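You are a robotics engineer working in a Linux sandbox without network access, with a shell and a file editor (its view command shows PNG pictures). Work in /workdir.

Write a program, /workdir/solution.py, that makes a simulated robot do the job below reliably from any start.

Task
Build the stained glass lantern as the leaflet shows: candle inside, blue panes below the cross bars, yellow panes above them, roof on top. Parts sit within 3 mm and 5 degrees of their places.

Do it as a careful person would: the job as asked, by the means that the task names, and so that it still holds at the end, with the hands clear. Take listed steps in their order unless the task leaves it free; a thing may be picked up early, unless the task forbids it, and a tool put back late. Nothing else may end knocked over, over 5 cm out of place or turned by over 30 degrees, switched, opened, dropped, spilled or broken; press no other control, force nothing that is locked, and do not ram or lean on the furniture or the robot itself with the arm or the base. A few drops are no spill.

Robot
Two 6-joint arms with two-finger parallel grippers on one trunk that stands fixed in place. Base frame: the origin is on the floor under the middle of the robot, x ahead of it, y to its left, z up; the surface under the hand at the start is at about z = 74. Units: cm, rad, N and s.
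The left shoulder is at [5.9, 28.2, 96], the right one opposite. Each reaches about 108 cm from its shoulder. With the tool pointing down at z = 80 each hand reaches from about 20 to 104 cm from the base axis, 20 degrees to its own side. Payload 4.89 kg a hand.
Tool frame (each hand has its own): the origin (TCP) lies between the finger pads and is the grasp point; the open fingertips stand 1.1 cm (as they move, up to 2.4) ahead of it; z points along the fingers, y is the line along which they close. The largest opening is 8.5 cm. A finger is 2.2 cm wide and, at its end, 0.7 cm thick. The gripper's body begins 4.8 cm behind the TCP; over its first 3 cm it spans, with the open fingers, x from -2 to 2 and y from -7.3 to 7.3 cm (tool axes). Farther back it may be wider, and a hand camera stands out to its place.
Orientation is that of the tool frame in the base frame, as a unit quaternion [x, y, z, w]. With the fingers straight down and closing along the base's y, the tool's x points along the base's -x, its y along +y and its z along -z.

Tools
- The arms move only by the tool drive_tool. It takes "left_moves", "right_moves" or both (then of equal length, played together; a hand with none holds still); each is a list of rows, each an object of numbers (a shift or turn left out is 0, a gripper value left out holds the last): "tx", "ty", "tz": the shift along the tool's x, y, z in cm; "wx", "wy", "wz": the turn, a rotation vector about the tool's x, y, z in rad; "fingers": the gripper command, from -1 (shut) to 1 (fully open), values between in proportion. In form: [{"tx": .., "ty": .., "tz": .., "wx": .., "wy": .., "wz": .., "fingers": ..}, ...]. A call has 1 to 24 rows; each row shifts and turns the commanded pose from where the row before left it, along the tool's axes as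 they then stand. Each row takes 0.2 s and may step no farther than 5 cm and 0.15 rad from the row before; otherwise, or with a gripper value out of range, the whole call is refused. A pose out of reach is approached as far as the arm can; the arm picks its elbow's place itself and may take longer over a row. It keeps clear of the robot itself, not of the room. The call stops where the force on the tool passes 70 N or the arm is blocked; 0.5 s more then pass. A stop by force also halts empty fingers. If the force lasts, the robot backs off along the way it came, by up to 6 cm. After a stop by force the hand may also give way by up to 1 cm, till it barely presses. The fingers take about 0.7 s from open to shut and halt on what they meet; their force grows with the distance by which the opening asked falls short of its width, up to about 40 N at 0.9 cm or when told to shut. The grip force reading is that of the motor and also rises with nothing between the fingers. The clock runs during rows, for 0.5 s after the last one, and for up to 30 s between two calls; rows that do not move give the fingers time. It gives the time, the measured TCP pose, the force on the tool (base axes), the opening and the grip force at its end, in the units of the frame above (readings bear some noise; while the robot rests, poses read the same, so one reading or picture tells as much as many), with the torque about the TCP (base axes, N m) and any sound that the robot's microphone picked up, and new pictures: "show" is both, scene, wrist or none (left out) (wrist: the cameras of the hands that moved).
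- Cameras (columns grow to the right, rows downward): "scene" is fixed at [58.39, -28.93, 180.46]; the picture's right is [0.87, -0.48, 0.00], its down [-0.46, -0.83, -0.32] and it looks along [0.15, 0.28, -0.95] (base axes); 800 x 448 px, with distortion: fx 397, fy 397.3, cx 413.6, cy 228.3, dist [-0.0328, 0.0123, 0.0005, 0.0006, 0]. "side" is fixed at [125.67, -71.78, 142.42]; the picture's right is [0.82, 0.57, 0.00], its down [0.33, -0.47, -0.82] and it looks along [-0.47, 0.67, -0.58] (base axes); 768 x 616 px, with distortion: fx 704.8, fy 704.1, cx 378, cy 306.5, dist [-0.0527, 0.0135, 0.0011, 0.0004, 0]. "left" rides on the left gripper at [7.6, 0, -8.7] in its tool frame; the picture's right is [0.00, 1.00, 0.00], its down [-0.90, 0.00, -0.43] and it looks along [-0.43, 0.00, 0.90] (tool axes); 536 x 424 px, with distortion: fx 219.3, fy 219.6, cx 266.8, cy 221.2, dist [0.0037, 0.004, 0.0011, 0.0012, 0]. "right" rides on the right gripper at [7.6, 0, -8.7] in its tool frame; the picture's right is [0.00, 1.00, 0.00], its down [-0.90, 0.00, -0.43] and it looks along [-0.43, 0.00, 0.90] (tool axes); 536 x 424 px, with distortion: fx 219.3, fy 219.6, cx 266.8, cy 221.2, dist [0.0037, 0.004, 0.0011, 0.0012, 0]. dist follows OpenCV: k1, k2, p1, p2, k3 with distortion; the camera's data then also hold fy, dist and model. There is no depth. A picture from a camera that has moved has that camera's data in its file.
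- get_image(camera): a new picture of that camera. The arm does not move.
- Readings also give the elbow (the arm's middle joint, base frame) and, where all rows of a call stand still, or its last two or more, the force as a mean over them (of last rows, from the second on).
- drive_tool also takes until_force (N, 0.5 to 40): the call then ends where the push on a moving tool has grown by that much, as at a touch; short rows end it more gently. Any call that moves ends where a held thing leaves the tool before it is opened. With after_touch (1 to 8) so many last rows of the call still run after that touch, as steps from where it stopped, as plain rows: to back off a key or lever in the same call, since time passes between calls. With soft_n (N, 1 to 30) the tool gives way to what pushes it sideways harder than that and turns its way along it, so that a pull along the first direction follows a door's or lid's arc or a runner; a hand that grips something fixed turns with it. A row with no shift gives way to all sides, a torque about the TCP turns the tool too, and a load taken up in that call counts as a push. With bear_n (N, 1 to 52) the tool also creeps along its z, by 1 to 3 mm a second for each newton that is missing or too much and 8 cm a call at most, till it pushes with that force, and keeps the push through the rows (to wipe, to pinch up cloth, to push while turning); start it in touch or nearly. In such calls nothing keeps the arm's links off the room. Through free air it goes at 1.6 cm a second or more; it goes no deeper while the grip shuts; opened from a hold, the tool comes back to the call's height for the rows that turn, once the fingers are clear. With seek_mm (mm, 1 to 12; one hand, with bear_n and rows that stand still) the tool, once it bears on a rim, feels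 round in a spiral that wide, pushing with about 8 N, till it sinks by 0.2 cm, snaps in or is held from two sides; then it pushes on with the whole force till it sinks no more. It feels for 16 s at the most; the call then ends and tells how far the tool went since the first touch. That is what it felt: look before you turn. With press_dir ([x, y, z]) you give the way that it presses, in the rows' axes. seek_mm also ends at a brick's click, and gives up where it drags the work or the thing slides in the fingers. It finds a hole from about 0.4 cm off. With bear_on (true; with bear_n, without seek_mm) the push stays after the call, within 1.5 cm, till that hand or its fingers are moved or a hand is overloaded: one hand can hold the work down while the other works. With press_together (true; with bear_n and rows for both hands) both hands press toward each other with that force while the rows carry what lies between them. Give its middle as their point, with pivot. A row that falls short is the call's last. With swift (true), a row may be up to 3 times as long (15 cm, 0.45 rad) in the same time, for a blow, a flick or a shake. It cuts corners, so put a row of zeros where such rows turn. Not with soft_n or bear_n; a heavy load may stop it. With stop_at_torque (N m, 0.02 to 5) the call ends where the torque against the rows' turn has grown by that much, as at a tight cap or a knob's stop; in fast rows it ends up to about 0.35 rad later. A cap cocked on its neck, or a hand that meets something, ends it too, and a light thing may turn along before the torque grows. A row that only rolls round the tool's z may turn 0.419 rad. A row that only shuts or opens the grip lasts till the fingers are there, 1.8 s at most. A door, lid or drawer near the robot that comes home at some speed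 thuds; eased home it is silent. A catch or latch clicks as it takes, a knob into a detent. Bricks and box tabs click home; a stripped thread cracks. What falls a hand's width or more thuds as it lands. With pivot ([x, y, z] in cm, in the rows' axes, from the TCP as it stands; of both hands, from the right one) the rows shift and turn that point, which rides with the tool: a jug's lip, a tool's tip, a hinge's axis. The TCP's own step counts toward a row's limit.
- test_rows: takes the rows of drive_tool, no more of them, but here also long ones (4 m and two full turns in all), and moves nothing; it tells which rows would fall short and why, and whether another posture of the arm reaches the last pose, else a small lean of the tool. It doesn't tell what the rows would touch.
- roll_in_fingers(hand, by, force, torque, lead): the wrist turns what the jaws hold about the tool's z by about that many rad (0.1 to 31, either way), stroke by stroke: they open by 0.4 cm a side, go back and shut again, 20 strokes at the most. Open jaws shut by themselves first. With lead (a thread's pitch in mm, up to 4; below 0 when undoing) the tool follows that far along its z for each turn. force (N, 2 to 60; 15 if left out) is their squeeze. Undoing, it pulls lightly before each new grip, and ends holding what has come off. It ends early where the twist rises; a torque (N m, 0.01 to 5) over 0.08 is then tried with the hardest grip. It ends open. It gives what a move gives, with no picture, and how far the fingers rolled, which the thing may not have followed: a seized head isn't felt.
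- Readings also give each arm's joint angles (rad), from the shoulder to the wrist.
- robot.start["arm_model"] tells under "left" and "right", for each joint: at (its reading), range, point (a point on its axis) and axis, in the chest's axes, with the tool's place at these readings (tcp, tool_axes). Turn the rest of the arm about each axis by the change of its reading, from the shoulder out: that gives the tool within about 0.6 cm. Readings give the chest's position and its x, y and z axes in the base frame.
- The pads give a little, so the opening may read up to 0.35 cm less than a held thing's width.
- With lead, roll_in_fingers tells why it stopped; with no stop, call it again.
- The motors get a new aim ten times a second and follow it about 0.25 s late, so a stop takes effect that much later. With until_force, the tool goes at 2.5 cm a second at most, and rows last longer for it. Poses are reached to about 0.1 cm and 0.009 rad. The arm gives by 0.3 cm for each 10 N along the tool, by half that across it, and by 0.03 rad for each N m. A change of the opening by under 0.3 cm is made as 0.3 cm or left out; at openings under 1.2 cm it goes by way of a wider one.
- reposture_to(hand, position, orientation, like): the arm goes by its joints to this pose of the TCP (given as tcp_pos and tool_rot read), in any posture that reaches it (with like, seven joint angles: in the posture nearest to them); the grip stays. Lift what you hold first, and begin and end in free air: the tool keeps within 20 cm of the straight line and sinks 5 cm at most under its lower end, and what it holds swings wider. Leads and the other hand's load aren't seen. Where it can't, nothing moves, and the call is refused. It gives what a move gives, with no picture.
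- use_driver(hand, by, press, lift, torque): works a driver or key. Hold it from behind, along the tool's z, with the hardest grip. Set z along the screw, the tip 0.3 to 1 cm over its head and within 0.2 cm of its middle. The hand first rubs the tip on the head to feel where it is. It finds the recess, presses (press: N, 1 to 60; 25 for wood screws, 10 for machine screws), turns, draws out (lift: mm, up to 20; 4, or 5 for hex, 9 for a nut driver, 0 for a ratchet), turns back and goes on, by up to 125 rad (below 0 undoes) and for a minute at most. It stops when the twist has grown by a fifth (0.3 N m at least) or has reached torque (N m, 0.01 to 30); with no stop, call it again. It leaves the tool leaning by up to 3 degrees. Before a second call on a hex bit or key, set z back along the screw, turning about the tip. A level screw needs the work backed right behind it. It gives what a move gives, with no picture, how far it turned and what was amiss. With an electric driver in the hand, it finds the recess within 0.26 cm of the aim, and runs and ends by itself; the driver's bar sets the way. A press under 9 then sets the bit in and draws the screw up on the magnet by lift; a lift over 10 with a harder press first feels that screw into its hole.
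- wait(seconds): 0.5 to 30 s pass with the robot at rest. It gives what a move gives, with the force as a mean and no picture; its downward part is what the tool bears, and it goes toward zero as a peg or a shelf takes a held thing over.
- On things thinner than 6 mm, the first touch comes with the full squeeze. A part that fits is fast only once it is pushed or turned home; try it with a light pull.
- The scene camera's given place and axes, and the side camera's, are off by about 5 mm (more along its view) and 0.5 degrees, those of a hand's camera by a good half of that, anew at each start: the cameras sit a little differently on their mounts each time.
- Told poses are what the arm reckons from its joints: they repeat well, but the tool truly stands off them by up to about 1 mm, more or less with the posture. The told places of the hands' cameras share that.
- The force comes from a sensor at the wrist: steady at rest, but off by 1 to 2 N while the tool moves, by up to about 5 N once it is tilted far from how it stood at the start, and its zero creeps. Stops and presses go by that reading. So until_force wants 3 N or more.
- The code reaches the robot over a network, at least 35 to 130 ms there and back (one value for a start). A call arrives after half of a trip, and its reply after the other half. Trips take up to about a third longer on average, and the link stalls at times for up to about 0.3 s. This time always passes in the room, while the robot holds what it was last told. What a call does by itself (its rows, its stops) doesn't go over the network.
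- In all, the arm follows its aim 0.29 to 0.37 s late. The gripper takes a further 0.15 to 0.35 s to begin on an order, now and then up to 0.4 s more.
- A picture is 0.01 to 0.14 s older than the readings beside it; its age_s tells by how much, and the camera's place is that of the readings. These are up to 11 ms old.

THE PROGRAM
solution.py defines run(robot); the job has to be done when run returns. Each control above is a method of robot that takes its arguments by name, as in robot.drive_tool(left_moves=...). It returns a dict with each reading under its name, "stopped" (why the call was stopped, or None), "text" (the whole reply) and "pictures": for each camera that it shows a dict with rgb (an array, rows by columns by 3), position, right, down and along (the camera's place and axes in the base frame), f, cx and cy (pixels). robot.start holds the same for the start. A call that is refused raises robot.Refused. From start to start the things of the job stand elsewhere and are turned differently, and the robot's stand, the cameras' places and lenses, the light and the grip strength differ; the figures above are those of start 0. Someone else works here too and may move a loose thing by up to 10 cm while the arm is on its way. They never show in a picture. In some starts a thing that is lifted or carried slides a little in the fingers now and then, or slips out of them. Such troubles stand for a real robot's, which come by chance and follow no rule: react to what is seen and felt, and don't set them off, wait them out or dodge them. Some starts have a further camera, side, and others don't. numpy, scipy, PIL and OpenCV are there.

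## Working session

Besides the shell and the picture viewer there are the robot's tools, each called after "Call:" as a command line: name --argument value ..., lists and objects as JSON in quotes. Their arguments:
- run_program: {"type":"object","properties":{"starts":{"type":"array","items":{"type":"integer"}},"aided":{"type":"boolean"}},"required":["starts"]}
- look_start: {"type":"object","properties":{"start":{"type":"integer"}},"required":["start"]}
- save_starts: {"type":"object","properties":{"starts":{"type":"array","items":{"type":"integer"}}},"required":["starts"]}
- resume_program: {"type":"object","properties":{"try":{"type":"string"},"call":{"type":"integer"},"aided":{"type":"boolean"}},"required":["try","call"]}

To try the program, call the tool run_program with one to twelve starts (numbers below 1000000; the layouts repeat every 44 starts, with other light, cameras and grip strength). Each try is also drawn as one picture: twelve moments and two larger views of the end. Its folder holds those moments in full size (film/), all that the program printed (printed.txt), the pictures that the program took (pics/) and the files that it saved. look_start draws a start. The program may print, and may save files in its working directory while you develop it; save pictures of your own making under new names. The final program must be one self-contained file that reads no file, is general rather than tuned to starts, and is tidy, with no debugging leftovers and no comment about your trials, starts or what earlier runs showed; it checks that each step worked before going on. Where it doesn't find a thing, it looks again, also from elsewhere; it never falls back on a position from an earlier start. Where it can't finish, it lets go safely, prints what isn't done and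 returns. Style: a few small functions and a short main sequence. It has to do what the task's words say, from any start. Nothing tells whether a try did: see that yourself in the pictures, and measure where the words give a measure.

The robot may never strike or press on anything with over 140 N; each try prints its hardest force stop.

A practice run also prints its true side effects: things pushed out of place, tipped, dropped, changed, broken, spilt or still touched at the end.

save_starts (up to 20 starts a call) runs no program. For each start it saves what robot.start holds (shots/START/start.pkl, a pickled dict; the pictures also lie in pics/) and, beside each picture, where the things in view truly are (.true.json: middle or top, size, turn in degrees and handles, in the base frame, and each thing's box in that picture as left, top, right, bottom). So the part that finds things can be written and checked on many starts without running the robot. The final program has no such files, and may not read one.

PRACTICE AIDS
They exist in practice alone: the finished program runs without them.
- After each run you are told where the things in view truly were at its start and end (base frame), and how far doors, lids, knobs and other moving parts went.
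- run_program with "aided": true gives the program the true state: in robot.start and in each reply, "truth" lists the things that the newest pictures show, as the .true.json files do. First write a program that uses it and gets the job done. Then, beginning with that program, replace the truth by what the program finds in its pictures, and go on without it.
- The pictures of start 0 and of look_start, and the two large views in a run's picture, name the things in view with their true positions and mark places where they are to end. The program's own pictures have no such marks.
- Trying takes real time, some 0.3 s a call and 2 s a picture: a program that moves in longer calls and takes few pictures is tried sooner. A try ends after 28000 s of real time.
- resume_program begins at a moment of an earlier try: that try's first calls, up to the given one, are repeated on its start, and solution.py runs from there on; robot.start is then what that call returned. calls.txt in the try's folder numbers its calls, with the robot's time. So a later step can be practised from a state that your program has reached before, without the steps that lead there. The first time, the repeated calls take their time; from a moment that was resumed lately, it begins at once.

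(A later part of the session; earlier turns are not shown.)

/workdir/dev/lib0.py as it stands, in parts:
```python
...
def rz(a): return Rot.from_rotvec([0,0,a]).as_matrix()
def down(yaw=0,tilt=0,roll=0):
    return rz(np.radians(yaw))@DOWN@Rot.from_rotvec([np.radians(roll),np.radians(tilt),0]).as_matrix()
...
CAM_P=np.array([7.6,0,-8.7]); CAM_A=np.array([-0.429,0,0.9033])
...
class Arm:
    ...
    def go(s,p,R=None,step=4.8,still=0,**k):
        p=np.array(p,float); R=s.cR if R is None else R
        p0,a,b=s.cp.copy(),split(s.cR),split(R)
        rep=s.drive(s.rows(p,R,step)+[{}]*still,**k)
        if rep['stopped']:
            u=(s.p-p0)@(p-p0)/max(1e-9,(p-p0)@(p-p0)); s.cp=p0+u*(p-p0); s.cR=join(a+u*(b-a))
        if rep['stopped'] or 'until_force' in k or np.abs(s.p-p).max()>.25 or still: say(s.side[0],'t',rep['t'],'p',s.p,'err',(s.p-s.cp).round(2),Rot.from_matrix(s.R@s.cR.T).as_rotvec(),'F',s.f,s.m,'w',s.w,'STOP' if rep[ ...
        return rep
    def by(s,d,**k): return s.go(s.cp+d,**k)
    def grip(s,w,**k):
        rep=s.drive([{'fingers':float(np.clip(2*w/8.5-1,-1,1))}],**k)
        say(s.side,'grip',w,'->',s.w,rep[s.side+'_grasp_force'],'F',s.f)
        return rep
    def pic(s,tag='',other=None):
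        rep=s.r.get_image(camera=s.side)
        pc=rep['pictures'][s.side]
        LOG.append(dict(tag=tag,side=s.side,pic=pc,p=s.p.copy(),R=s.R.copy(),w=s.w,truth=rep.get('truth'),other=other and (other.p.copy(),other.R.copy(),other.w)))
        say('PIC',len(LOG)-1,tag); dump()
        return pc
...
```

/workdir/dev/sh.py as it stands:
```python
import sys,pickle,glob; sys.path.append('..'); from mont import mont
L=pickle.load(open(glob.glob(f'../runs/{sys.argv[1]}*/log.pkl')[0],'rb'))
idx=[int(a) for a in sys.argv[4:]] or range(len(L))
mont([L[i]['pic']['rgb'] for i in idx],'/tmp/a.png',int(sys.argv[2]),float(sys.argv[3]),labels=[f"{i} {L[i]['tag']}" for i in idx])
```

View /tmp/a.png

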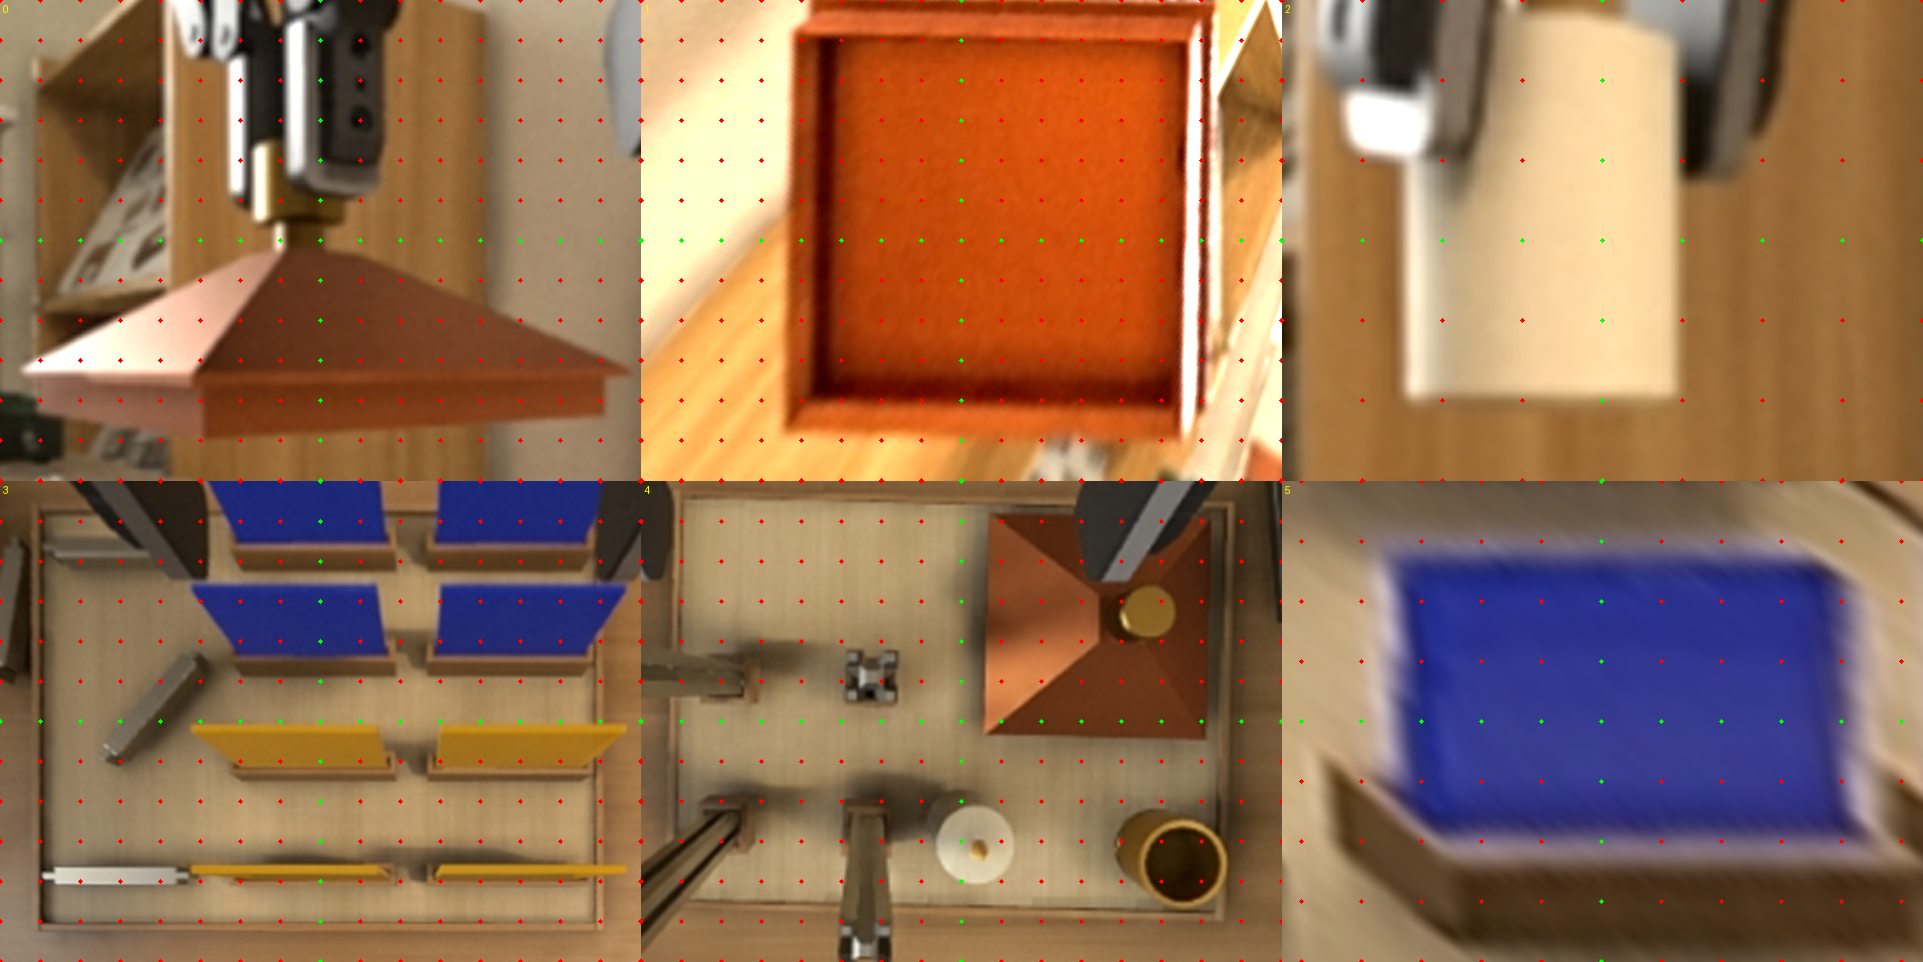

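```bash
cd /workdir/dev && df -h /workdir | tail -1 && cat > e5.py <<'E'
def run(robot):
    L,R=Arm(robot,'left'),Arm(robot,'right')
    truth=robot.start['truth']; truth=truth['things'] if isinstance(truth,dict) else truth
    ft=[t for t in truth if t['name']=='lantern foot'][0]
    foot=np.array(ft['centre'][:2]); fy=(ft['yaw']+45)%90-45
    def look(A,p,Rm,tag): A.go(p,Rm,still=1); A.pic(tag)
    for p,t in [((75,16,102),0),((87,14,102),-15),((83,0,100),-15)]: look(L,p,down(0,t),'survey')
    look(L,(80,8,92),down(-90),'lcal'); look(L,(78,8,92),down(60),'lcal')
    L.go((60,28,104),down(0))
    for p,t in [((75,-42,103),0),((88,-42,103),-15),((88,-26,102),-15),((75,-26,102),0),((75,-8,102),0),((87,-8,102),-15)]: look(R,p,down(0,t),'survey')
    for yaw,t in [(-70,0),(0,-10),(70,0)]:
        Rm=down(yaw,t); R.go(np.array([*foot,77.2])-Rm@(CAM_P+16*CAM_A)+[-2,0,0],Rm,still=1); R.pic('cal')
    # drag the foot
    Rm=down(fy+90 if fy<0 else fy-90); out=Rm[:,1]*(-np.sign(Rm[0,1]))
    g=np.array([*foot,0])+out*3.17
    R.go(g+[0,0,84],Rm); R.grip(4.2); R.go(g+[0,0,80]); R.go(g+[0,0,78],until_force=4); R.by([0,0,.15]); R.grip(0); R.pic('pinch')
    dx=min(9,foot[0]-76)
    Rn=rz(np.radians(-fy))@Rm; c=np.array([*foot,0]); 
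    R.go(c+rz(np.radians(-fy))@(R.cp-c),Rn,step=1,still=1); R.by([-dx,0,0],step=1,still=1); R.grip(4.2); R.by([0,0,6]); R.pic('moved')
E
cat lib0.py e5.py > ../solution.py
```

```text
/dev/vda        252G  1.8G   80G   3% /
```

Call:
run_program --starts '[0,5,7,8,12,13,15,17,32,37]' --aided true

```text
start 0: the program ran to its end; ended at 48 s after 41 calls; force stops 0; side effects: none; picture: runs/007_start0/film.png
truly, at the start (base frame, cm): lantern foot middle [88.4, -12.3, 75.6], turned 85.0 degrees; candle sleeve middle [70.8, -24.1, 76.0], turned -89.0 degrees; battery candle middle [72.1, -33.9, 77.8], turned 177.0 degrees; corner post middle [79.1, -38.4, 82.1], turned -89.0 degrees; lantern pane middle [84.8, 21.7, 77.3], turned -90.0 degrees; lantern pane middle [74.4, 21.7, 77.3], turned -90.0 degrees; cross bar middle [84.8, 3.1, 75.1], turned -90.0 degrees; corner post middle [79.2, -45.2, 82.1], turned -89.0 degrees; lantern pane middle [84.8, 12.5, 77.3], turned -90.0 degrees; lantern pane middle [74.4, 12.5, 77.3], turned -90.0 degrees; cross bar middle [77.3, 4.7, 75.1], turned 41.0 degrees; corner post middle [72.1, -38.6, 82.1], turned -89.0 degrees; lantern pane middle [79.6, 21.7, 77.3], turned -90.0 degrees; lantern pane middle [69.2, 21.7, 77.3], turned -90.0 degrees; cross bar middle [82.4, -2.7, 74.5], turned 9.0 degrees; corner post middle [72.2, -45.4, 82.1], turned -89.0 degrees
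truly, at the end (base frame, cm): lantern foot middle [93.5, -10.3, 75.6], turned 87.0 degrees; candle sleeve middle [70.8, -24.1, 76.0], turned -89.0 degrees; battery candle middle [72.1, -33.9, 77.8], turned 177.0 degrees; corner post middle [79.1, -38.4, 82.1], turned -89.0 degrees; lantern pane middle [84.8, 21.7, 77.3], turned -90.0 degrees; lantern pane middle [74.4, 21.7, 77.3], turned -90.0 degrees; cross bar middle [84.8, 3.1, 75.1], turned -90.0 degrees; corner post middle [79.2, -45.2, 82.1], turned -89.0 degrees; lantern pane middle [84.8, 12.5, 77.3], turned -90.0 degrees; lantern pane middle [74.4, 12.5, 77.3], turned -90.0 degrees; cross bar middle [77.3, 4.7, 75.1], turned 41.0 degrees; corner post middle [72.1, -38.6, 82.1], turned -89.0 degrees; lantern pane middle [79.6, 21.7, 77.3], turned -90.0 degrees; lantern pane middle [69.2, 21.7, 77.3], turned -90.0 degrees; cross bar middle [82.4, -2.7, 74.5], turned 9.0 degrees; corner post middle [72.2, -45.4, 82.1], turned -89.0 degrees

start 5: the program ran to its end; ended at 54 s after 41 calls; force stops 0; side effects: none; picture: runs/007_start5/film.png
truly, at the start (base frame, cm): lantern foot middle [80.0, -5.5, 75.6], turned -168.0 degrees; candle sleeve middle [71.1, -19.1, 76.0], turned -87.0 degrees; battery candle middle [71.5, -26.1, 77.8], turned -87.0 degrees; corner post middle [79.9, -33.1, 82.1], turned -87.0 degrees; lantern pane middle [84.8, 26.7, 77.3], turned -90.0 degrees; lantern pane middle [74.4, 26.7, 77.3], turned -90.0 degrees; cross bar middle [84.8, 8.1, 75.1], turned -90.0 degrees; corner post middle [80.3, -39.9, 82.1], turned -87.0 degrees; lantern pane middle [84.8, 17.5, 77.3], turned -90.0 degrees; lantern pane middle [74.4, 17.5, 77.3], turned -90.0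 degrees; cross bar middle [79.6, 8.1, 75.1], turned -90.0 degrees; corner post middle [72.9, -33.5, 82.1], turned -87.0 degrees; lantern pane middle [79.6, 26.7, 77.3], turned -90.0 degrees; lantern pane middle [69.2, 26.7, 77.3], turned -90.0 degrees; cross bar middle [74.4, 8.1, 75.1], turned -90.0 degrees; corner post middle [73.3, -40.3, 82.1], turned -87.0 degrees
truly, at the end (base frame, cm): lantern foot middle [71.2, -5.3, 75.6], turned -168.0 degrees; candle sleeve middle [71.1, -19.1, 76.0], turned -87.0 degrees; battery candle middle [71.5, -26.1, 77.8], turned -87.0 degrees; corner post middle [79.9, -33.1, 82.1], turned -87.0 degrees; lantern pane middle [84.8, 26.7, 77.3], turned -90.0 degrees; lantern pane middle [74.4, 26.7, 77.3], turned -90.0 degrees; cross bar middle [84.8, 8.1, 75.1], turned -90.0 degrees; corner post middle [80.3, -39.9, 82.1], turned -87.0 degrees; lantern pane middle [84.8, 17.5, 77.3], turned -90.0 degrees; lantern pane middle [74.4, 17.5, 77.3], turned -90.0 degrees; cross bar middle [79.6, 8.1, 75.1], turned -90.0 degrees; corner post middle [72.9, -33.5, 82.1], turned -87.0 degrees; lantern pane middle [79.6, 26.7, 77.3], turned -90.0 degrees; lantern pane middle [69.2, 26.7, 77.3], turned -90.0 degrees; cross bar middle [74.4, 8.1, 75.1], turned -90.0 degrees; corner post middle [73.3, -40.3, 82.1], turned -87.0 degrees

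start 7: the program ran to its end; ended at 51 s after 41 calls; force stops 0; side effects: none; picture: runs/007_start7/film.png
truly, at the start (base frame, cm): lantern foot middle [91.3, -16.5, 75.6], turned 69.0 degrees; candle sleeve middle [75.0, -29.0, 76.0], turned -90.0 degrees; battery candle middle [88.2, -42.1, 77.8], turned -19.0 degrees; corner post middle [83.0, -43.5, 82.1], turned -90.0 degrees; lantern pane middle [90.2, 15.9, 77.3], turned -90.0 degrees; lantern pane middle [79.8, 16.0, 77.3], turned -90.0 degrees; cross bar middle [90.1, -2.7, 75.1], turned -90.0 degrees; corner post middle [83.0, -50.3, 82.1], turned -90.0 degrees; lantern pane middle [90.1, 6.7, 77.3], turned -90.0 degrees; lantern pane middle [79.7, 6.8, 77.3], turned -90.0 degrees; cross bar middle [84.9, -2.7, 75.1], turned -90.0 degrees; corner post middle [76.0, -43.5, 82.1], turned -90.0 degrees; lantern pane middle [85.0, 15.9, 77.3], turned -90.0 degrees; lantern pane middle [74.6, 16.0, 77.3], turned -90.0 degrees; cross bar middle [79.7, -2.6, 75.1], turned -90.0 degrees; corner post middle [76.0, -50.3, 82.1], turned -90.0 degrees
truly, at the end (base frame, cm): lantern foot middle [82.6, -16.5, 75.6], turned 85.0 degrees; candle sleeve middle [75.0, -29.0, 76.0], turned -90.0 degrees; battery candle middle [88.2, -42.1, 77.8], turned -19.0 degrees; corner post middle [83.0, -43.5, 82.1], turned -90.0 degrees; lantern pane middle [90.2, 15.9, 77.3], turned -90.0 degrees; lantern pane middle [79.8, 16.0, 77.3], turned -90.0 degrees; cross bar middle [90.1, -2.7, 75.1], turned -90.0 degrees; corner post middle [83.0, -50.3, 82.1], turned -90.0 degrees; lantern pane middle [90.1, 6.7, 77.3], turned -90.0 degrees; lantern pane middle [79.7, 6.8, 77.3], turned -90.0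 degrees; cross bar middle [84.9, -2.7, 75.1], turned -90.0 degrees; corner post middle [76.0, -43.5, 82.1], turned -90.0 degrees; lantern pane middle [85.0, 15.9, 77.3], turned -90.0 degrees; lantern pane middle [74.6, 16.0, 77.3], turned -90.0 degrees; cross bar middle [79.7, -2.6, 75.1], turned -90.0 degrees; corner post middle [76.0, -50.3, 82.1], turned -90.0 degrees

start 8: the program ran to its end; ended at 52 s after 41 calls; force stops 0; side effects: none; picture: runs/007_start8/film.png
truly, at the start (base frame, cm): lantern foot middle [92.1, -24.7, 75.6], turned 1.0 degrees; candle sleeve middle [79.2, -38.6, 76.0], turned -99.0 degrees; battery candle middle [78.1, -45.5, 77.8], turned -99.0 degrees; corner post middle [84.8, -54.2, 82.1], turned -99.0 degrees; lantern pane middle [89.8, 6.7, 77.3], turned -90.0 degrees; lantern pane middle [79.4, 6.7, 77.3], turned -90.0 degrees; cross bar middle [90.6, -12.8, 75.1], turned -73.0 degrees; corner post middle [83.7, -60.9, 82.1], turned -99.0 degrees; lantern pane middle [89.8, -2.5, 77.3], turned -90.0 degrees; lantern pane middle [79.4, -2.5, 77.3], turned -90.0 degrees; cross bar middle [79.2, -19.9, 74.5], turned -170.0 degrees; corner post middle [77.9, -53.1, 82.1], turned -99.0 degrees; lantern pane middle [84.6, 6.7, 77.3], turned -90.0 degrees; lantern pane middle [74.2, 6.7, 77.3], turned -90.0 degrees; cross bar middle [79.4, -11.9, 75.1], turned -90.0 degrees; corner post middle [76.8, -59.8, 82.1], turned -99.0 degrees
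truly, at the end (base frame, cm): lantern foot middle [83.3, -24.6, 75.6], turned 0.0 degrees; candle sleeve middle [79.2, -38.6, 76.0], turned -99.0 degrees; battery candle middle [78.1, -45.5, 77.8], turned -99.0 degrees; corner post middle [84.8, -54.2, 82.1], turned -99.0 degrees; lantern pane middle [89.8, 6.7, 77.3], turned -90.0 degrees; lantern pane middle [79.4, 6.7, 77.3], turned -90.0 degrees; cross bar middle [90.6, -12.8, 75.1], turned -73.0 degrees; corner post middle [83.7, -60.9, 82.1], turned -99.0 degrees; lantern pane middle [89.8, -2.5, 77.3], turned -90.0 degrees; lantern pane middle [79.4, -2.5, 77.3], turned -90.0 degrees; cross bar middle [74.2, -20.4, 74.5], turned -163.0 degrees; corner post middle [77.9, -53.1, 82.1], turned -99.0 degrees; lantern pane middle [84.6, 6.7, 77.3], turned -90.0 degrees; lantern pane middle [74.2, 6.7, 77.3], turned -90.0 degrees; cross bar middle [79.4, -11.9, 75.1], turned -90.0 degrees; corner post middle [76.8, -59.8, 82.1], turned -99.0 degrees

start 12: the program ran to its end; ended at 58 s after 41 calls; force stops 0; side effects: none; picture: runs/007_start12/film.png
truly, at the start (base frame, cm): lantern foot middle [82.1, -5.8, 75.6], turned -73.0 degrees; candle sleeve middle [76.5, -20.5, 76.0], turned -148.0 degrees; battery candle middle [90.1, -34.2, 77.8], turned -161.0 degrees; corner post middle [85.1, -33.4, 82.1], turned -92.0 degrees; lantern pane middle [89.8, 27.6, 77.3], turned -89.0 degrees; lantern pane middle [79.4, 27.5, 77.3], turned -89.0 degrees; cross bar middle [90.0, 9.0, 75.1], turned -89.0 degrees; corner post middle [84.8, -40.2, 82.1], turned -92.0 degrees; lantern pane middle [89.9, 18.4, 77.3], turned -89.0 degrees; lantern pane middle [79.5, 18.3, 77.3], turned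 -89.0 degrees; cross bar middle [82.1, 7.2, 75.1], turned 27.0 degrees; corner post middle [78.1, -33.1, 82.1], turned -92.0 degrees; lantern pane middle [84.6, 27.5, 77.3], turned -89.0 degrees; lantern pane middle [74.2, 27.4, 77.3], turned -89.0 degrees; cross bar middle [82.3, 16.1, 75.1], turned 89.0 degrees; corner post middle [77.8, -39.9, 82.1], turned -92.0 degrees
truly, at the end (base frame, cm): lantern foot middle [76.3, -5.8, 75.6], turned -87.0 degrees; candle sleeve middle [76.5, -20.5, 76.0], turned -148.0 degrees; battery candle middle [90.1, -34.2, 77.8], turned -161.0 degrees; corner post middle [85.1, -33.4, 82.1], turned -92.0 degrees; lantern pane middle [89.8, 27.6, 77.3], turned -89.0 degrees; lantern pane middle [79.4, 27.5, 77.3], turned -89.0 degrees; cross bar middle [90.0, 9.0, 75.1], turned -89.0 degrees; corner post middle [84.8, -40.2, 82.1], turned -92.0 degrees; lantern pane middle [89.9, 18.4, 77.3], turned -89.0 degrees; lantern pane middle [79.5, 18.3, 77.3], turned -89.0 degrees; cross bar middle [82.1, 7.2, 75.1], turned 27.0 degrees; corner post middle [78.1, -33.1, 82.1], turned -92.0 degrees; lantern pane middle [84.6, 27.5, 77.3], turned -89.0 degrees; lantern pane middle [74.2, 27.4, 77.3], turned -89.0 degrees; cross bar middle [82.3, 16.1, 75.1], turned 89.0 degrees; corner post middle [77.8, -39.9, 82.1], turned -92.0 degrees

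start 13: the program ran to its end; ended at 51 s after 41 calls; force stops 0; side effects: none; picture: runs/007_start13/film.png
truly, at the start (base frame, cm): lantern foot middle [88.7, -16.2, 75.6], turned 167.0 degrees; candle sleeve middle [70.0, -29.0, 76.0], turned -90.0 degrees; battery candle middle [69.6, -37.3, 77.8], turned -74.0 degrees; corner post middle [78.0, -43.5, 82.1], turned -90.0 degrees; lantern pane middle [86.6, 16.4, 77.3], turned -95.0 degrees; lantern pane middle [76.3, 17.3, 77.3], turned -95.0 degrees; cross bar middle [85.0, -2.2, 75.1], turned -95.0 degrees; corner post middle [78.0, -50.3, 82.1], turned -90.0 degrees; lantern pane middle [85.8, 7.2, 77.3], turned -95.0 degrees; lantern pane middle [75.5, 8.1, 77.3], turned -95.0 degrees; cross bar middle [79.8, -1.7, 75.1], turned -95.0 degrees; corner post middle [71.0, -43.5, 82.1], turned -90.0 degrees; lantern pane middle [81.5, 16.8, 77.3], turned -95.0 degrees; lantern pane middle [71.1, 17.8, 77.3], turned -95.0 degrees; cross bar middle [74.6, -2.1, 75.1], turned 23.0 degrees; corner post middle [71.0, -50.3, 82.1], turned -90.0 degrees
truly, at the end (base frame, cm): lantern foot middle [79.9, -16.2, 75.6], turned -180.0 degrees; candle sleeve middle [70.0, -29.0, 76.0], turned -90.0 degrees; battery candle middle [69.6, -37.3, 77.8], turned -74.0 degrees; corner post middle [78.0, -43.5, 82.1], turned -90.0 degrees; lantern pane middle [86.6, 16.4, 77.3], turned -95.0 degrees; lantern pane middle [76.3, 17.3, 77.3], turned -95.0 degrees; cross bar middle [85.0, -2.2, 75.1], turned -95.0 degrees; corner post middle [78.0, -50.3, 82.1], turned -90.0 degrees; lantern pane middle [85.8, 7.2, 77.3], turned -95.0 degrees; lantern pane middle [75.5, 8.1, 77.3], turned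 -95.0 degrees; cross bar middle [79.8, -1.7, 75.1], turned -95.0 degrees; corner post middle [71.0, -43.5, 82.1], turned -90.0 degrees; lantern pane middle [81.5, 16.8, 77.3], turned -95.0 degrees; lantern pane middle [71.1, 17.8, 77.3], turned -95.0 degrees; cross bar middle [74.6, -2.1, 75.1], turned 23.0 degrees; corner post middle [71.0, -50.3, 82.1], turned -90.0 degrees

start 15: the program ran to its end; ended at 54 s after 41 calls; force stops 0; side effects: none; picture: runs/007_start15/film.png
truly, at the start (base frame, cm): lantern foot middle [90.9, -12.1, 75.6], turned -88.0 degrees; candle sleeve middle [80.0, -24.0, 76.0], turned -90.0 degrees; battery candle middle [91.8, -36.0, 77.8], turned -174.0 degrees; corner post middle [88.0, -38.5, 82.1], turned -90.0 degrees; lantern pane middle [94.8, 21.7, 77.3], turned -90.0 degrees; lantern pane middle [84.4, 21.7, 77.3], turned -90.0 degrees; cross bar middle [89.6, -2.8, 74.5], turned 174.0 degrees; corner post middle [88.0, -45.3, 82.1], turned -90.0 degrees; lantern pane middle [94.8, 12.5, 77.3], turned -90.0 degrees; lantern pane middle [84.4, 12.5, 77.3], turned -90.0 degrees; cross bar middle [89.6, 3.1, 75.1], turned -90.0 degrees; corner post middle [81.0, -38.5, 82.1], turned -90.0 degrees; lantern pane middle [89.6, 21.7, 77.3], turned -90.0 degrees; lantern pane middle [79.2, 21.7, 77.3], turned -90.0 degrees; cross bar middle [84.4, 3.1, 75.1], turned -90.0 degrees; corner post middle [81.0, -45.3, 82.1], turned -90.0 degrees
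truly, at the end (base frame, cm): lantern foot middle [82.2, -12.3, 75.6], turned -90.0 degrees; candle sleeve middle [80.0, -24.0, 76.0], turned -90.0 degrees; battery candle middle [91.8, -36.0, 77.8], turned -174.0 degrees; corner post middle [88.0, -38.5, 82.1], turned -90.0 degrees; lantern pane middle [94.8, 21.7, 77.3], turned -90.0 degrees; lantern pane middle [84.4, 21.7, 77.3], turned -90.0 degrees; cross bar middle [89.6, -2.8, 74.5], turned 174.0 degrees; corner post middle [88.0, -45.3, 82.1], turned -90.0 degrees; lantern pane middle [94.8, 12.5, 77.3], turned -90.0 degrees; lantern pane middle [84.4, 12.5, 77.3], turned -90.0 degrees; cross bar middle [89.6, 3.1, 75.1], turned -90.0 degrees; corner post middle [81.0, -38.5, 82.1], turned -90.0 degrees; lantern pane middle [89.6, 21.7, 77.3], turned -90.0 degrees; lantern pane middle [79.2, 21.7, 77.3], turned -90.0 degrees; cross bar middle [84.4, 3.1, 75.1], turned -90.0 degrees; corner post middle [81.0, -45.3, 82.1], turned -90.0 degrees

start 17: the program ran to its end; ended at 51 s after 41 calls; force stops 0; side effects: none; picture: runs/007_start17/film.png
truly, at the start (base frame, cm): lantern foot middle [88.7, -15.1, 75.6], turned 168.0 degrees; candle sleeve middle [70.0, -29.0, 76.0], turned -90.0 degrees; battery candle middle [83.6, -44.6, 77.8], turned -58.0 degrees; corner post middle [78.0, -43.5, 82.1], turned -90.0 degrees; lantern pane middle [84.8, 16.7, 77.3], turned -90.0 degrees; lantern pane middle [74.4, 16.7, 77.3], turned -90.0 degrees; cross bar middle [75.8, -3.1, 75.1], turned -126.0 degrees; corner post middle [78.0, -50.3, 82.1], turned -90.0 degrees; lantern pane middle [84.8, 7.5, 77.3], turned -90.0 degrees; lantern pane middle [74.4, 7.5, 77.3], turned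 -90.0 degrees; cross bar middle [75.1, -14.0, 74.5], turned -107.0 degrees; corner post middle [71.0, -43.5, 82.1], turned -90.0 degrees; lantern pane middle [79.6, 16.7, 77.3], turned -90.0 degrees; lantern pane middle [69.2, 16.7, 77.3], turned -90.0 degrees; cross bar middle [81.6, 2.6, 75.1], turned 92.0 degrees; corner post middle [71.0, -50.3, 82.1], turned -90.0 degrees
truly, at the end (base frame, cm): lantern foot middle [79.9, -15.2, 75.6], turned 180.0 degrees; candle sleeve middle [70.0, -29.0, 76.0], turned -90.0 degrees; battery candle middle [83.6, -44.6, 77.8], turned -58.0 degrees; corner post middle [78.0, -43.5, 82.1], turned -90.0 degrees; lantern pane middle [84.8, 16.7, 77.3], turned -90.0 degrees; lantern pane middle [74.4, 16.7, 77.3], turned -90.0 degrees; cross bar middle [75.8, -3.1, 75.1], turned -126.0 degrees; corner post middle [78.0, -50.3, 82.1], turned -90.0 degrees; lantern pane middle [84.8, 7.5, 77.3], turned -90.0 degrees; lantern pane middle [74.4, 7.5, 77.3], turned -90.0 degrees; cross bar middle [73.6, -14.2, 74.5], turned -90.0 degrees; corner post middle [71.0, -43.5, 82.1], turned -90.0 degrees; lantern pane middle [79.6, 16.7, 77.3], turned -90.0 degrees; lantern pane middle [69.2, 16.7, 77.3], turned -90.0 degrees; cross bar middle [81.6, 2.6, 75.1], turned 92.0 degrees; corner post middle [71.0, -50.3, 82.1], turned -90.0 degrees

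start 32: the program ran to its end; ended at 51 s after 41 calls; force stops 0; side effects: none; picture: runs/007_start32/film.png
truly, at the start (base frame, cm): lantern foot middle [87.2, -15.8, 75.6], turned -28.0 degrees; candle sleeve middle [70.0, -29.0, 76.0], turned -90.0 degrees; battery candle middle [70.0, -36.0, 77.8], turned -90.0 degrees; corner post middle [78.0, -43.5, 82.1], turned -90.0 degrees; lantern pane middle [84.8, 16.7, 77.3], turned -90.0 degrees; lantern pane middle [74.4, 16.7, 77.3], turned -90.0 degrees; cross bar middle [83.1, -1.4, 75.1], turned 149.0 degrees; corner post middle [78.0, -50.3, 82.1], turned -90.0 degrees; lantern pane middle [84.8, 7.5, 77.3], turned -90.0 degrees; lantern pane middle [74.4, 7.5, 77.3], turned -90.0 degrees; cross bar middle [77.2, 8.9, 75.1], turned 97.0 degrees; corner post middle [71.0, -43.5, 82.1], turned -90.0 degrees; lantern pane middle [79.6, 16.7, 77.3], turned -90.0 degrees; lantern pane middle [69.2, 16.7, 77.3], turned -90.0 degrees; cross bar middle [74.4, -1.9, 75.1], turned -90.0 degrees; corner post middle [71.0, -50.3, 82.1], turned -90.0 degrees
truly, at the end (base frame, cm): lantern foot middle [78.5, -15.8, 75.6], turned -2.0 degrees; candle sleeve middle [70.0, -29.0, 76.0], turned -90.0 degrees; battery candle middle [70.0, -36.0, 77.8], turned -90.0 degrees; corner post middle [78.0, -43.5, 82.1], turned -90.0 degrees; lantern pane middle [84.8, 16.7, 77.3], turned -90.0 degrees; lantern pane middle [74.4, 16.7, 77.3], turned -90.0 degrees; cross bar middle [83.1, -1.4, 75.1], turned 149.0 degrees; corner post middle [78.0, -50.3, 82.1], turned -90.0 degrees; lantern pane middle [84.8, 7.5, 77.3], turned -90.0 degrees; lantern pane middle [74.4, 7.5, 77.3], turned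 -90.0 degrees; cross bar middle [77.2, 8.9, 75.1], turned 97.0 degrees; corner post middle [71.0, -43.5, 82.1], turned -90.0 degrees; lantern pane middle [79.6, 16.7, 77.3], turned -90.0 degrees; lantern pane middle [69.2, 16.7, 77.3], turned -90.0 degrees; cross bar middle [74.4, -1.9, 75.1], turned -90.0 degrees; corner post middle [71.0, -50.3, 82.1], turned -90.0 degrees

start 37: the program ran to its end; ended at 50 s after 41 calls; force stops 0; side effects: none; picture: runs/007_start37/film.png
truly, at the start (base frame, cm): lantern foot middle [90.1, -17.1, 75.6], turned -96.0 degrees; candle sleeve middle [82.1, -29.5, 76.0], turned -90.0 degrees; battery candle middle [82.0, -36.5, 77.8], turned -90.0 degrees; corner post middle [90.0, -44.1, 82.1], turned -90.0 degrees; lantern pane middle [94.8, 16.4, 77.3], turned -90.0 degrees; lantern pane middle [84.4, 16.3, 77.3], turned -90.0 degrees; cross bar middle [92.4, 7.8, 75.1], turned -89.0 degrees; corner post middle [89.9, -50.9, 82.1], turned -90.0 degrees; lantern pane middle [94.8, 7.2, 77.3], turned -90.0 degrees; lantern pane middle [84.4, 7.1, 77.3], turned -90.0 degrees; cross bar middle [89.6, -1.0, 75.1], turned -120.0 degrees; corner post middle [83.0, -44.0, 82.1], turned -90.0 degrees; lantern pane middle [89.6, 16.4, 77.3], turned -90.0 degrees; lantern pane middle [79.2, 16.3, 77.3], turned -90.0 degrees; cross bar middle [84.4, -2.3, 75.1], turned -90.0 degrees; corner post middle [82.9, -50.8, 82.1], turned -90.0 degrees
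truly, at the end (base frame, cm): lantern foot middle [95.7, -14.6, 75.6], turned -96.0 degrees; candle sleeve middle [82.1, -29.5, 76.0], turned -90.0 degrees; battery candle middle [82.0, -36.5, 77.8], turned -90.0 degrees; corner post middle [90.0, -44.1, 82.1], turned -90.0 degrees; lantern pane middle [94.8, 16.4, 77.3], turned -90.0 degrees; lantern pane middle [84.4, 16.3, 77.3], turned -90.0 degrees; cross bar middle [92.4, 7.8, 75.1], turned -89.0 degrees; corner post middle [89.9, -50.9, 82.1], turned -90.0 degrees; lantern pane middle [94.8, 7.2, 77.3], turned -90.0 degrees; lantern pane middle [84.4, 7.1, 77.3], turned -90.0 degrees; cross bar middle [89.6, -1.0, 75.1], turned -120.0 degrees; corner post middle [83.0, -44.0, 82.1], turned -90.0 degrees; lantern pane middle [89.6, 16.4, 77.3], turned -90.0 degrees; lantern pane middle [79.2, 16.3, 77.3], turned -90.0 degrees; cross bar middle [84.4, -2.3, 75.1], turned -90.0 degrees; corner post middle [82.9, -50.8, 82.1], turned -90.0 degrees
```

```bash
cd /workdir; for s in 0 5 37 32; do echo "== $s"; python3 - <<E
import pickle
L=pickle.load(open('runs/007_start$s/log.pkl','rb'))
o=[]
for l in L:
    t=l['truth']; t=t['things'] if isinstance(t,dict) else t
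    f=[x for x in t if x['name']=='lantern foot']
    o.append((l['tag'],f and f[0]['centre'][:2]))
print(o[9:])
E
tail -11 runs/007_start$s/out.txt | grep -v PIC | cut -c1-170 | sed 's/  */ /g'; done; cd dev; python3 sh.py 007_start12 4 0.85 0 1 2 3 5 6 7 8 9 10 12 14
```

```text
== 0
[('survey', [88.4, -12.3]), ('survey', [88.4, -12.3]), ('cal', [93.5, -10.3]), ('cal', [93.5, -10.3]), ('cal', [93.5, -10.3]), ('pinch', [93.5, -10.3]), ('moved', [93.5, -10.3])]
r t 34.4 p [ 86.64 -11.57 82.95] err [-0.01 0.04 -0. ] [0.003 0.002 0.001] F [ 0. -0.1 0.1] [0.03 0.01 0. ] w 8.53 
right grip 4.2 -> 4.21 0.0 F [ 0.2 0.1 -0.2]
r t 39.3 p [ 85.22 -11.97 78.64] err [-0.02 0.05 0. ] [ 0.004 0.001 -0.003] F [-2.1 0.2 -0.1] [ 0.05 0.01 -0.01] w 4.16 STOP
right grip 0 -> 0.0 29.9 F [-0.2 0.5 -0.2]
r t 42.6 p [ 85.14 -12.27 78.88] err [-0.09 0.03 0.09] [ 0.004 0.001 -0.003] F [0.3 0.1 0.3] [ 0. 0.05 -0.01] w 0.0 
r t 45.3 p [ 76.19 -12.27 78.81] err [-0.04 0.03 0.02] [ 0.004 0.001 -0.003] F [0.1 0.4 0.1] [-0.04 0.02 0. ] w 0.0 
right grip 4.2 -> 4.24 0.0 F [0.4 0.2 0.3]
== 5
[('survey', [80.0, -5.5]), ('survey', [80.0, -5.5]), ('cal', [73.8, -5.4]), ('cal', [71.2, -5.3]), ('cal', [71.2, -5.3]), ('pinch', [71.2, -5.3]), ('moved', [71.2, -5.3])]
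r t 36.4 p [78.26 -4.78 83.05] err [0.01 0.03 0.1 ] [-0.003 0. 0.004] F [-0.1 0. 0.1] [-0.01 -0.02 0. ] w 8.52 
right grip 4.2 -> 4.23 0.1 F [ 0. -0.1 -0.5]
r t 45.7 p [76.97 -6.05 79.44] err [0.07 0.11 0. ] [-0. 0.003 -0.001] F [-0.8 0. 0.3] [-0.03 -0.05 0. ] w 4.23 STOP
right grip 0 -> 0.0 38.8 F [ 0.3 -0.8 -0.1]
r t 49.6 p [76.88 -5.42 79.63] err [0.05 0.08 0.04] [-0. 0.003 -0. ] F [-0.9 -0.8 -0.5] [ 0.11 -0.14 0. ] w 0.0 
r t 51.4 p [72.85 -5.43 79.63] err [0.02 0.07 0.04] [-0. 0.003 -0. ] F [ 0.1 -0.6 -0.7] [0.08 0.02 0. ] w 0.0 
right grip 4.2 -> 4.23 0.2 F [ 0.1 0.2 -0.7]
== 37
[('survey', [90.1, -17.1]), ('survey', [90.1, -17.1]), ('cal', [95.7, -14.6]), ('cal', [95.7, -14.6]), ('cal', [95.7, -14.6]), ('pinch', [95.7, -14.6]), ('moved', [95.7, -14.6])]
r t 35.2 p [ 88.37 -16.42 82.97] err [ 0.02 -0.01 0.02] [ 0.003 -0. 0.001] F [-0.5 0.3 0.4] [-0.03 -0.06 0. ] w 8.52 
right grip 4.2 -> 4.2 0.0 F [ 0. -0.1 0.1]
r t 40.2 p [ 86.93 -16.77 77.96] err [-0.02 -0. -0.04] [ 0.003 -0. -0.003] F [-0.5 0.4 0.6] [-0.06 -0.07 0.02] w 4.2 
right grip 0 -> 0.0 26.4 F [-0.4 0.1 0.2]
r t 44.2 p [ 86.92 -17.1 78.19] err [-0.01 0. 0.04] [ 0.003 0. -0.006] F [-0.3 0.2 0.2] [-0.03 -0.03 0. ] w 0.0 
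r t 46.8 p [ 77.9 -17.06 78.18] err [-0.03 0.04 0.03] [ 0.004 -0.001 -0.006] F [ 0.2 -0.1 0. ] [0.04 0.02 0. ] w 0.0 
right grip 4.2 -> 4.23 0.1 F [ 0.8 0. -0.1]
== 32
[('survey', [87.2, -15.8]), ('survey', [87.2, -15.8]), ('cal', [87.2, -15.8]), ('cal', [87.2, -15.8]), ('cal', [87.2, -15.8]), ('pinch', [87.2, -15.8]), ('moved', [78.5, -15.8])]
r t 35.9 p [ 85.42 -15.01 83.03] err [-0.03 0.1 0.08] [-0.003 0. 0.001] F [-0.1 0. 0. ] [ 0. -0.03 0.02] w 8.53 
right grip 4.2 -> 4.25 0.1 F [ 0.1 -0.2 0. ]
r t 41.0 p [ 84.42 -14.27 78.78] err [0.02 0.04 0. ] [-0.002 -0.001 0. ] F [-0.7 -0.2 0.5] [ 0.02 -0.08 0.03] w 4.25 STOP
right grip 0 -> 2.84 45.6 F [-2.1 -0.2 1.5]
r t 45.1 p [ 84.08 -15.75 78.91] err [ 0.05 0.05 -0.02] [ 0.001 -0.004 -0.017] F [ 1.9 -1.4 0.2] [-0.08 0.03 -0.55] w 3.1 
r t 47.8 p [ 75.29 -15.75 78.94] err [0.26 0.05 0.01] [-0. -0.011 -0.003] F [ 7.1 -0.3 -0.8] [ 0.08 -0.12 -0.06] w 2.88 
right grip 4.2 -> 4.25 0.0 F [ 0.2 0.1 -0.3]
```

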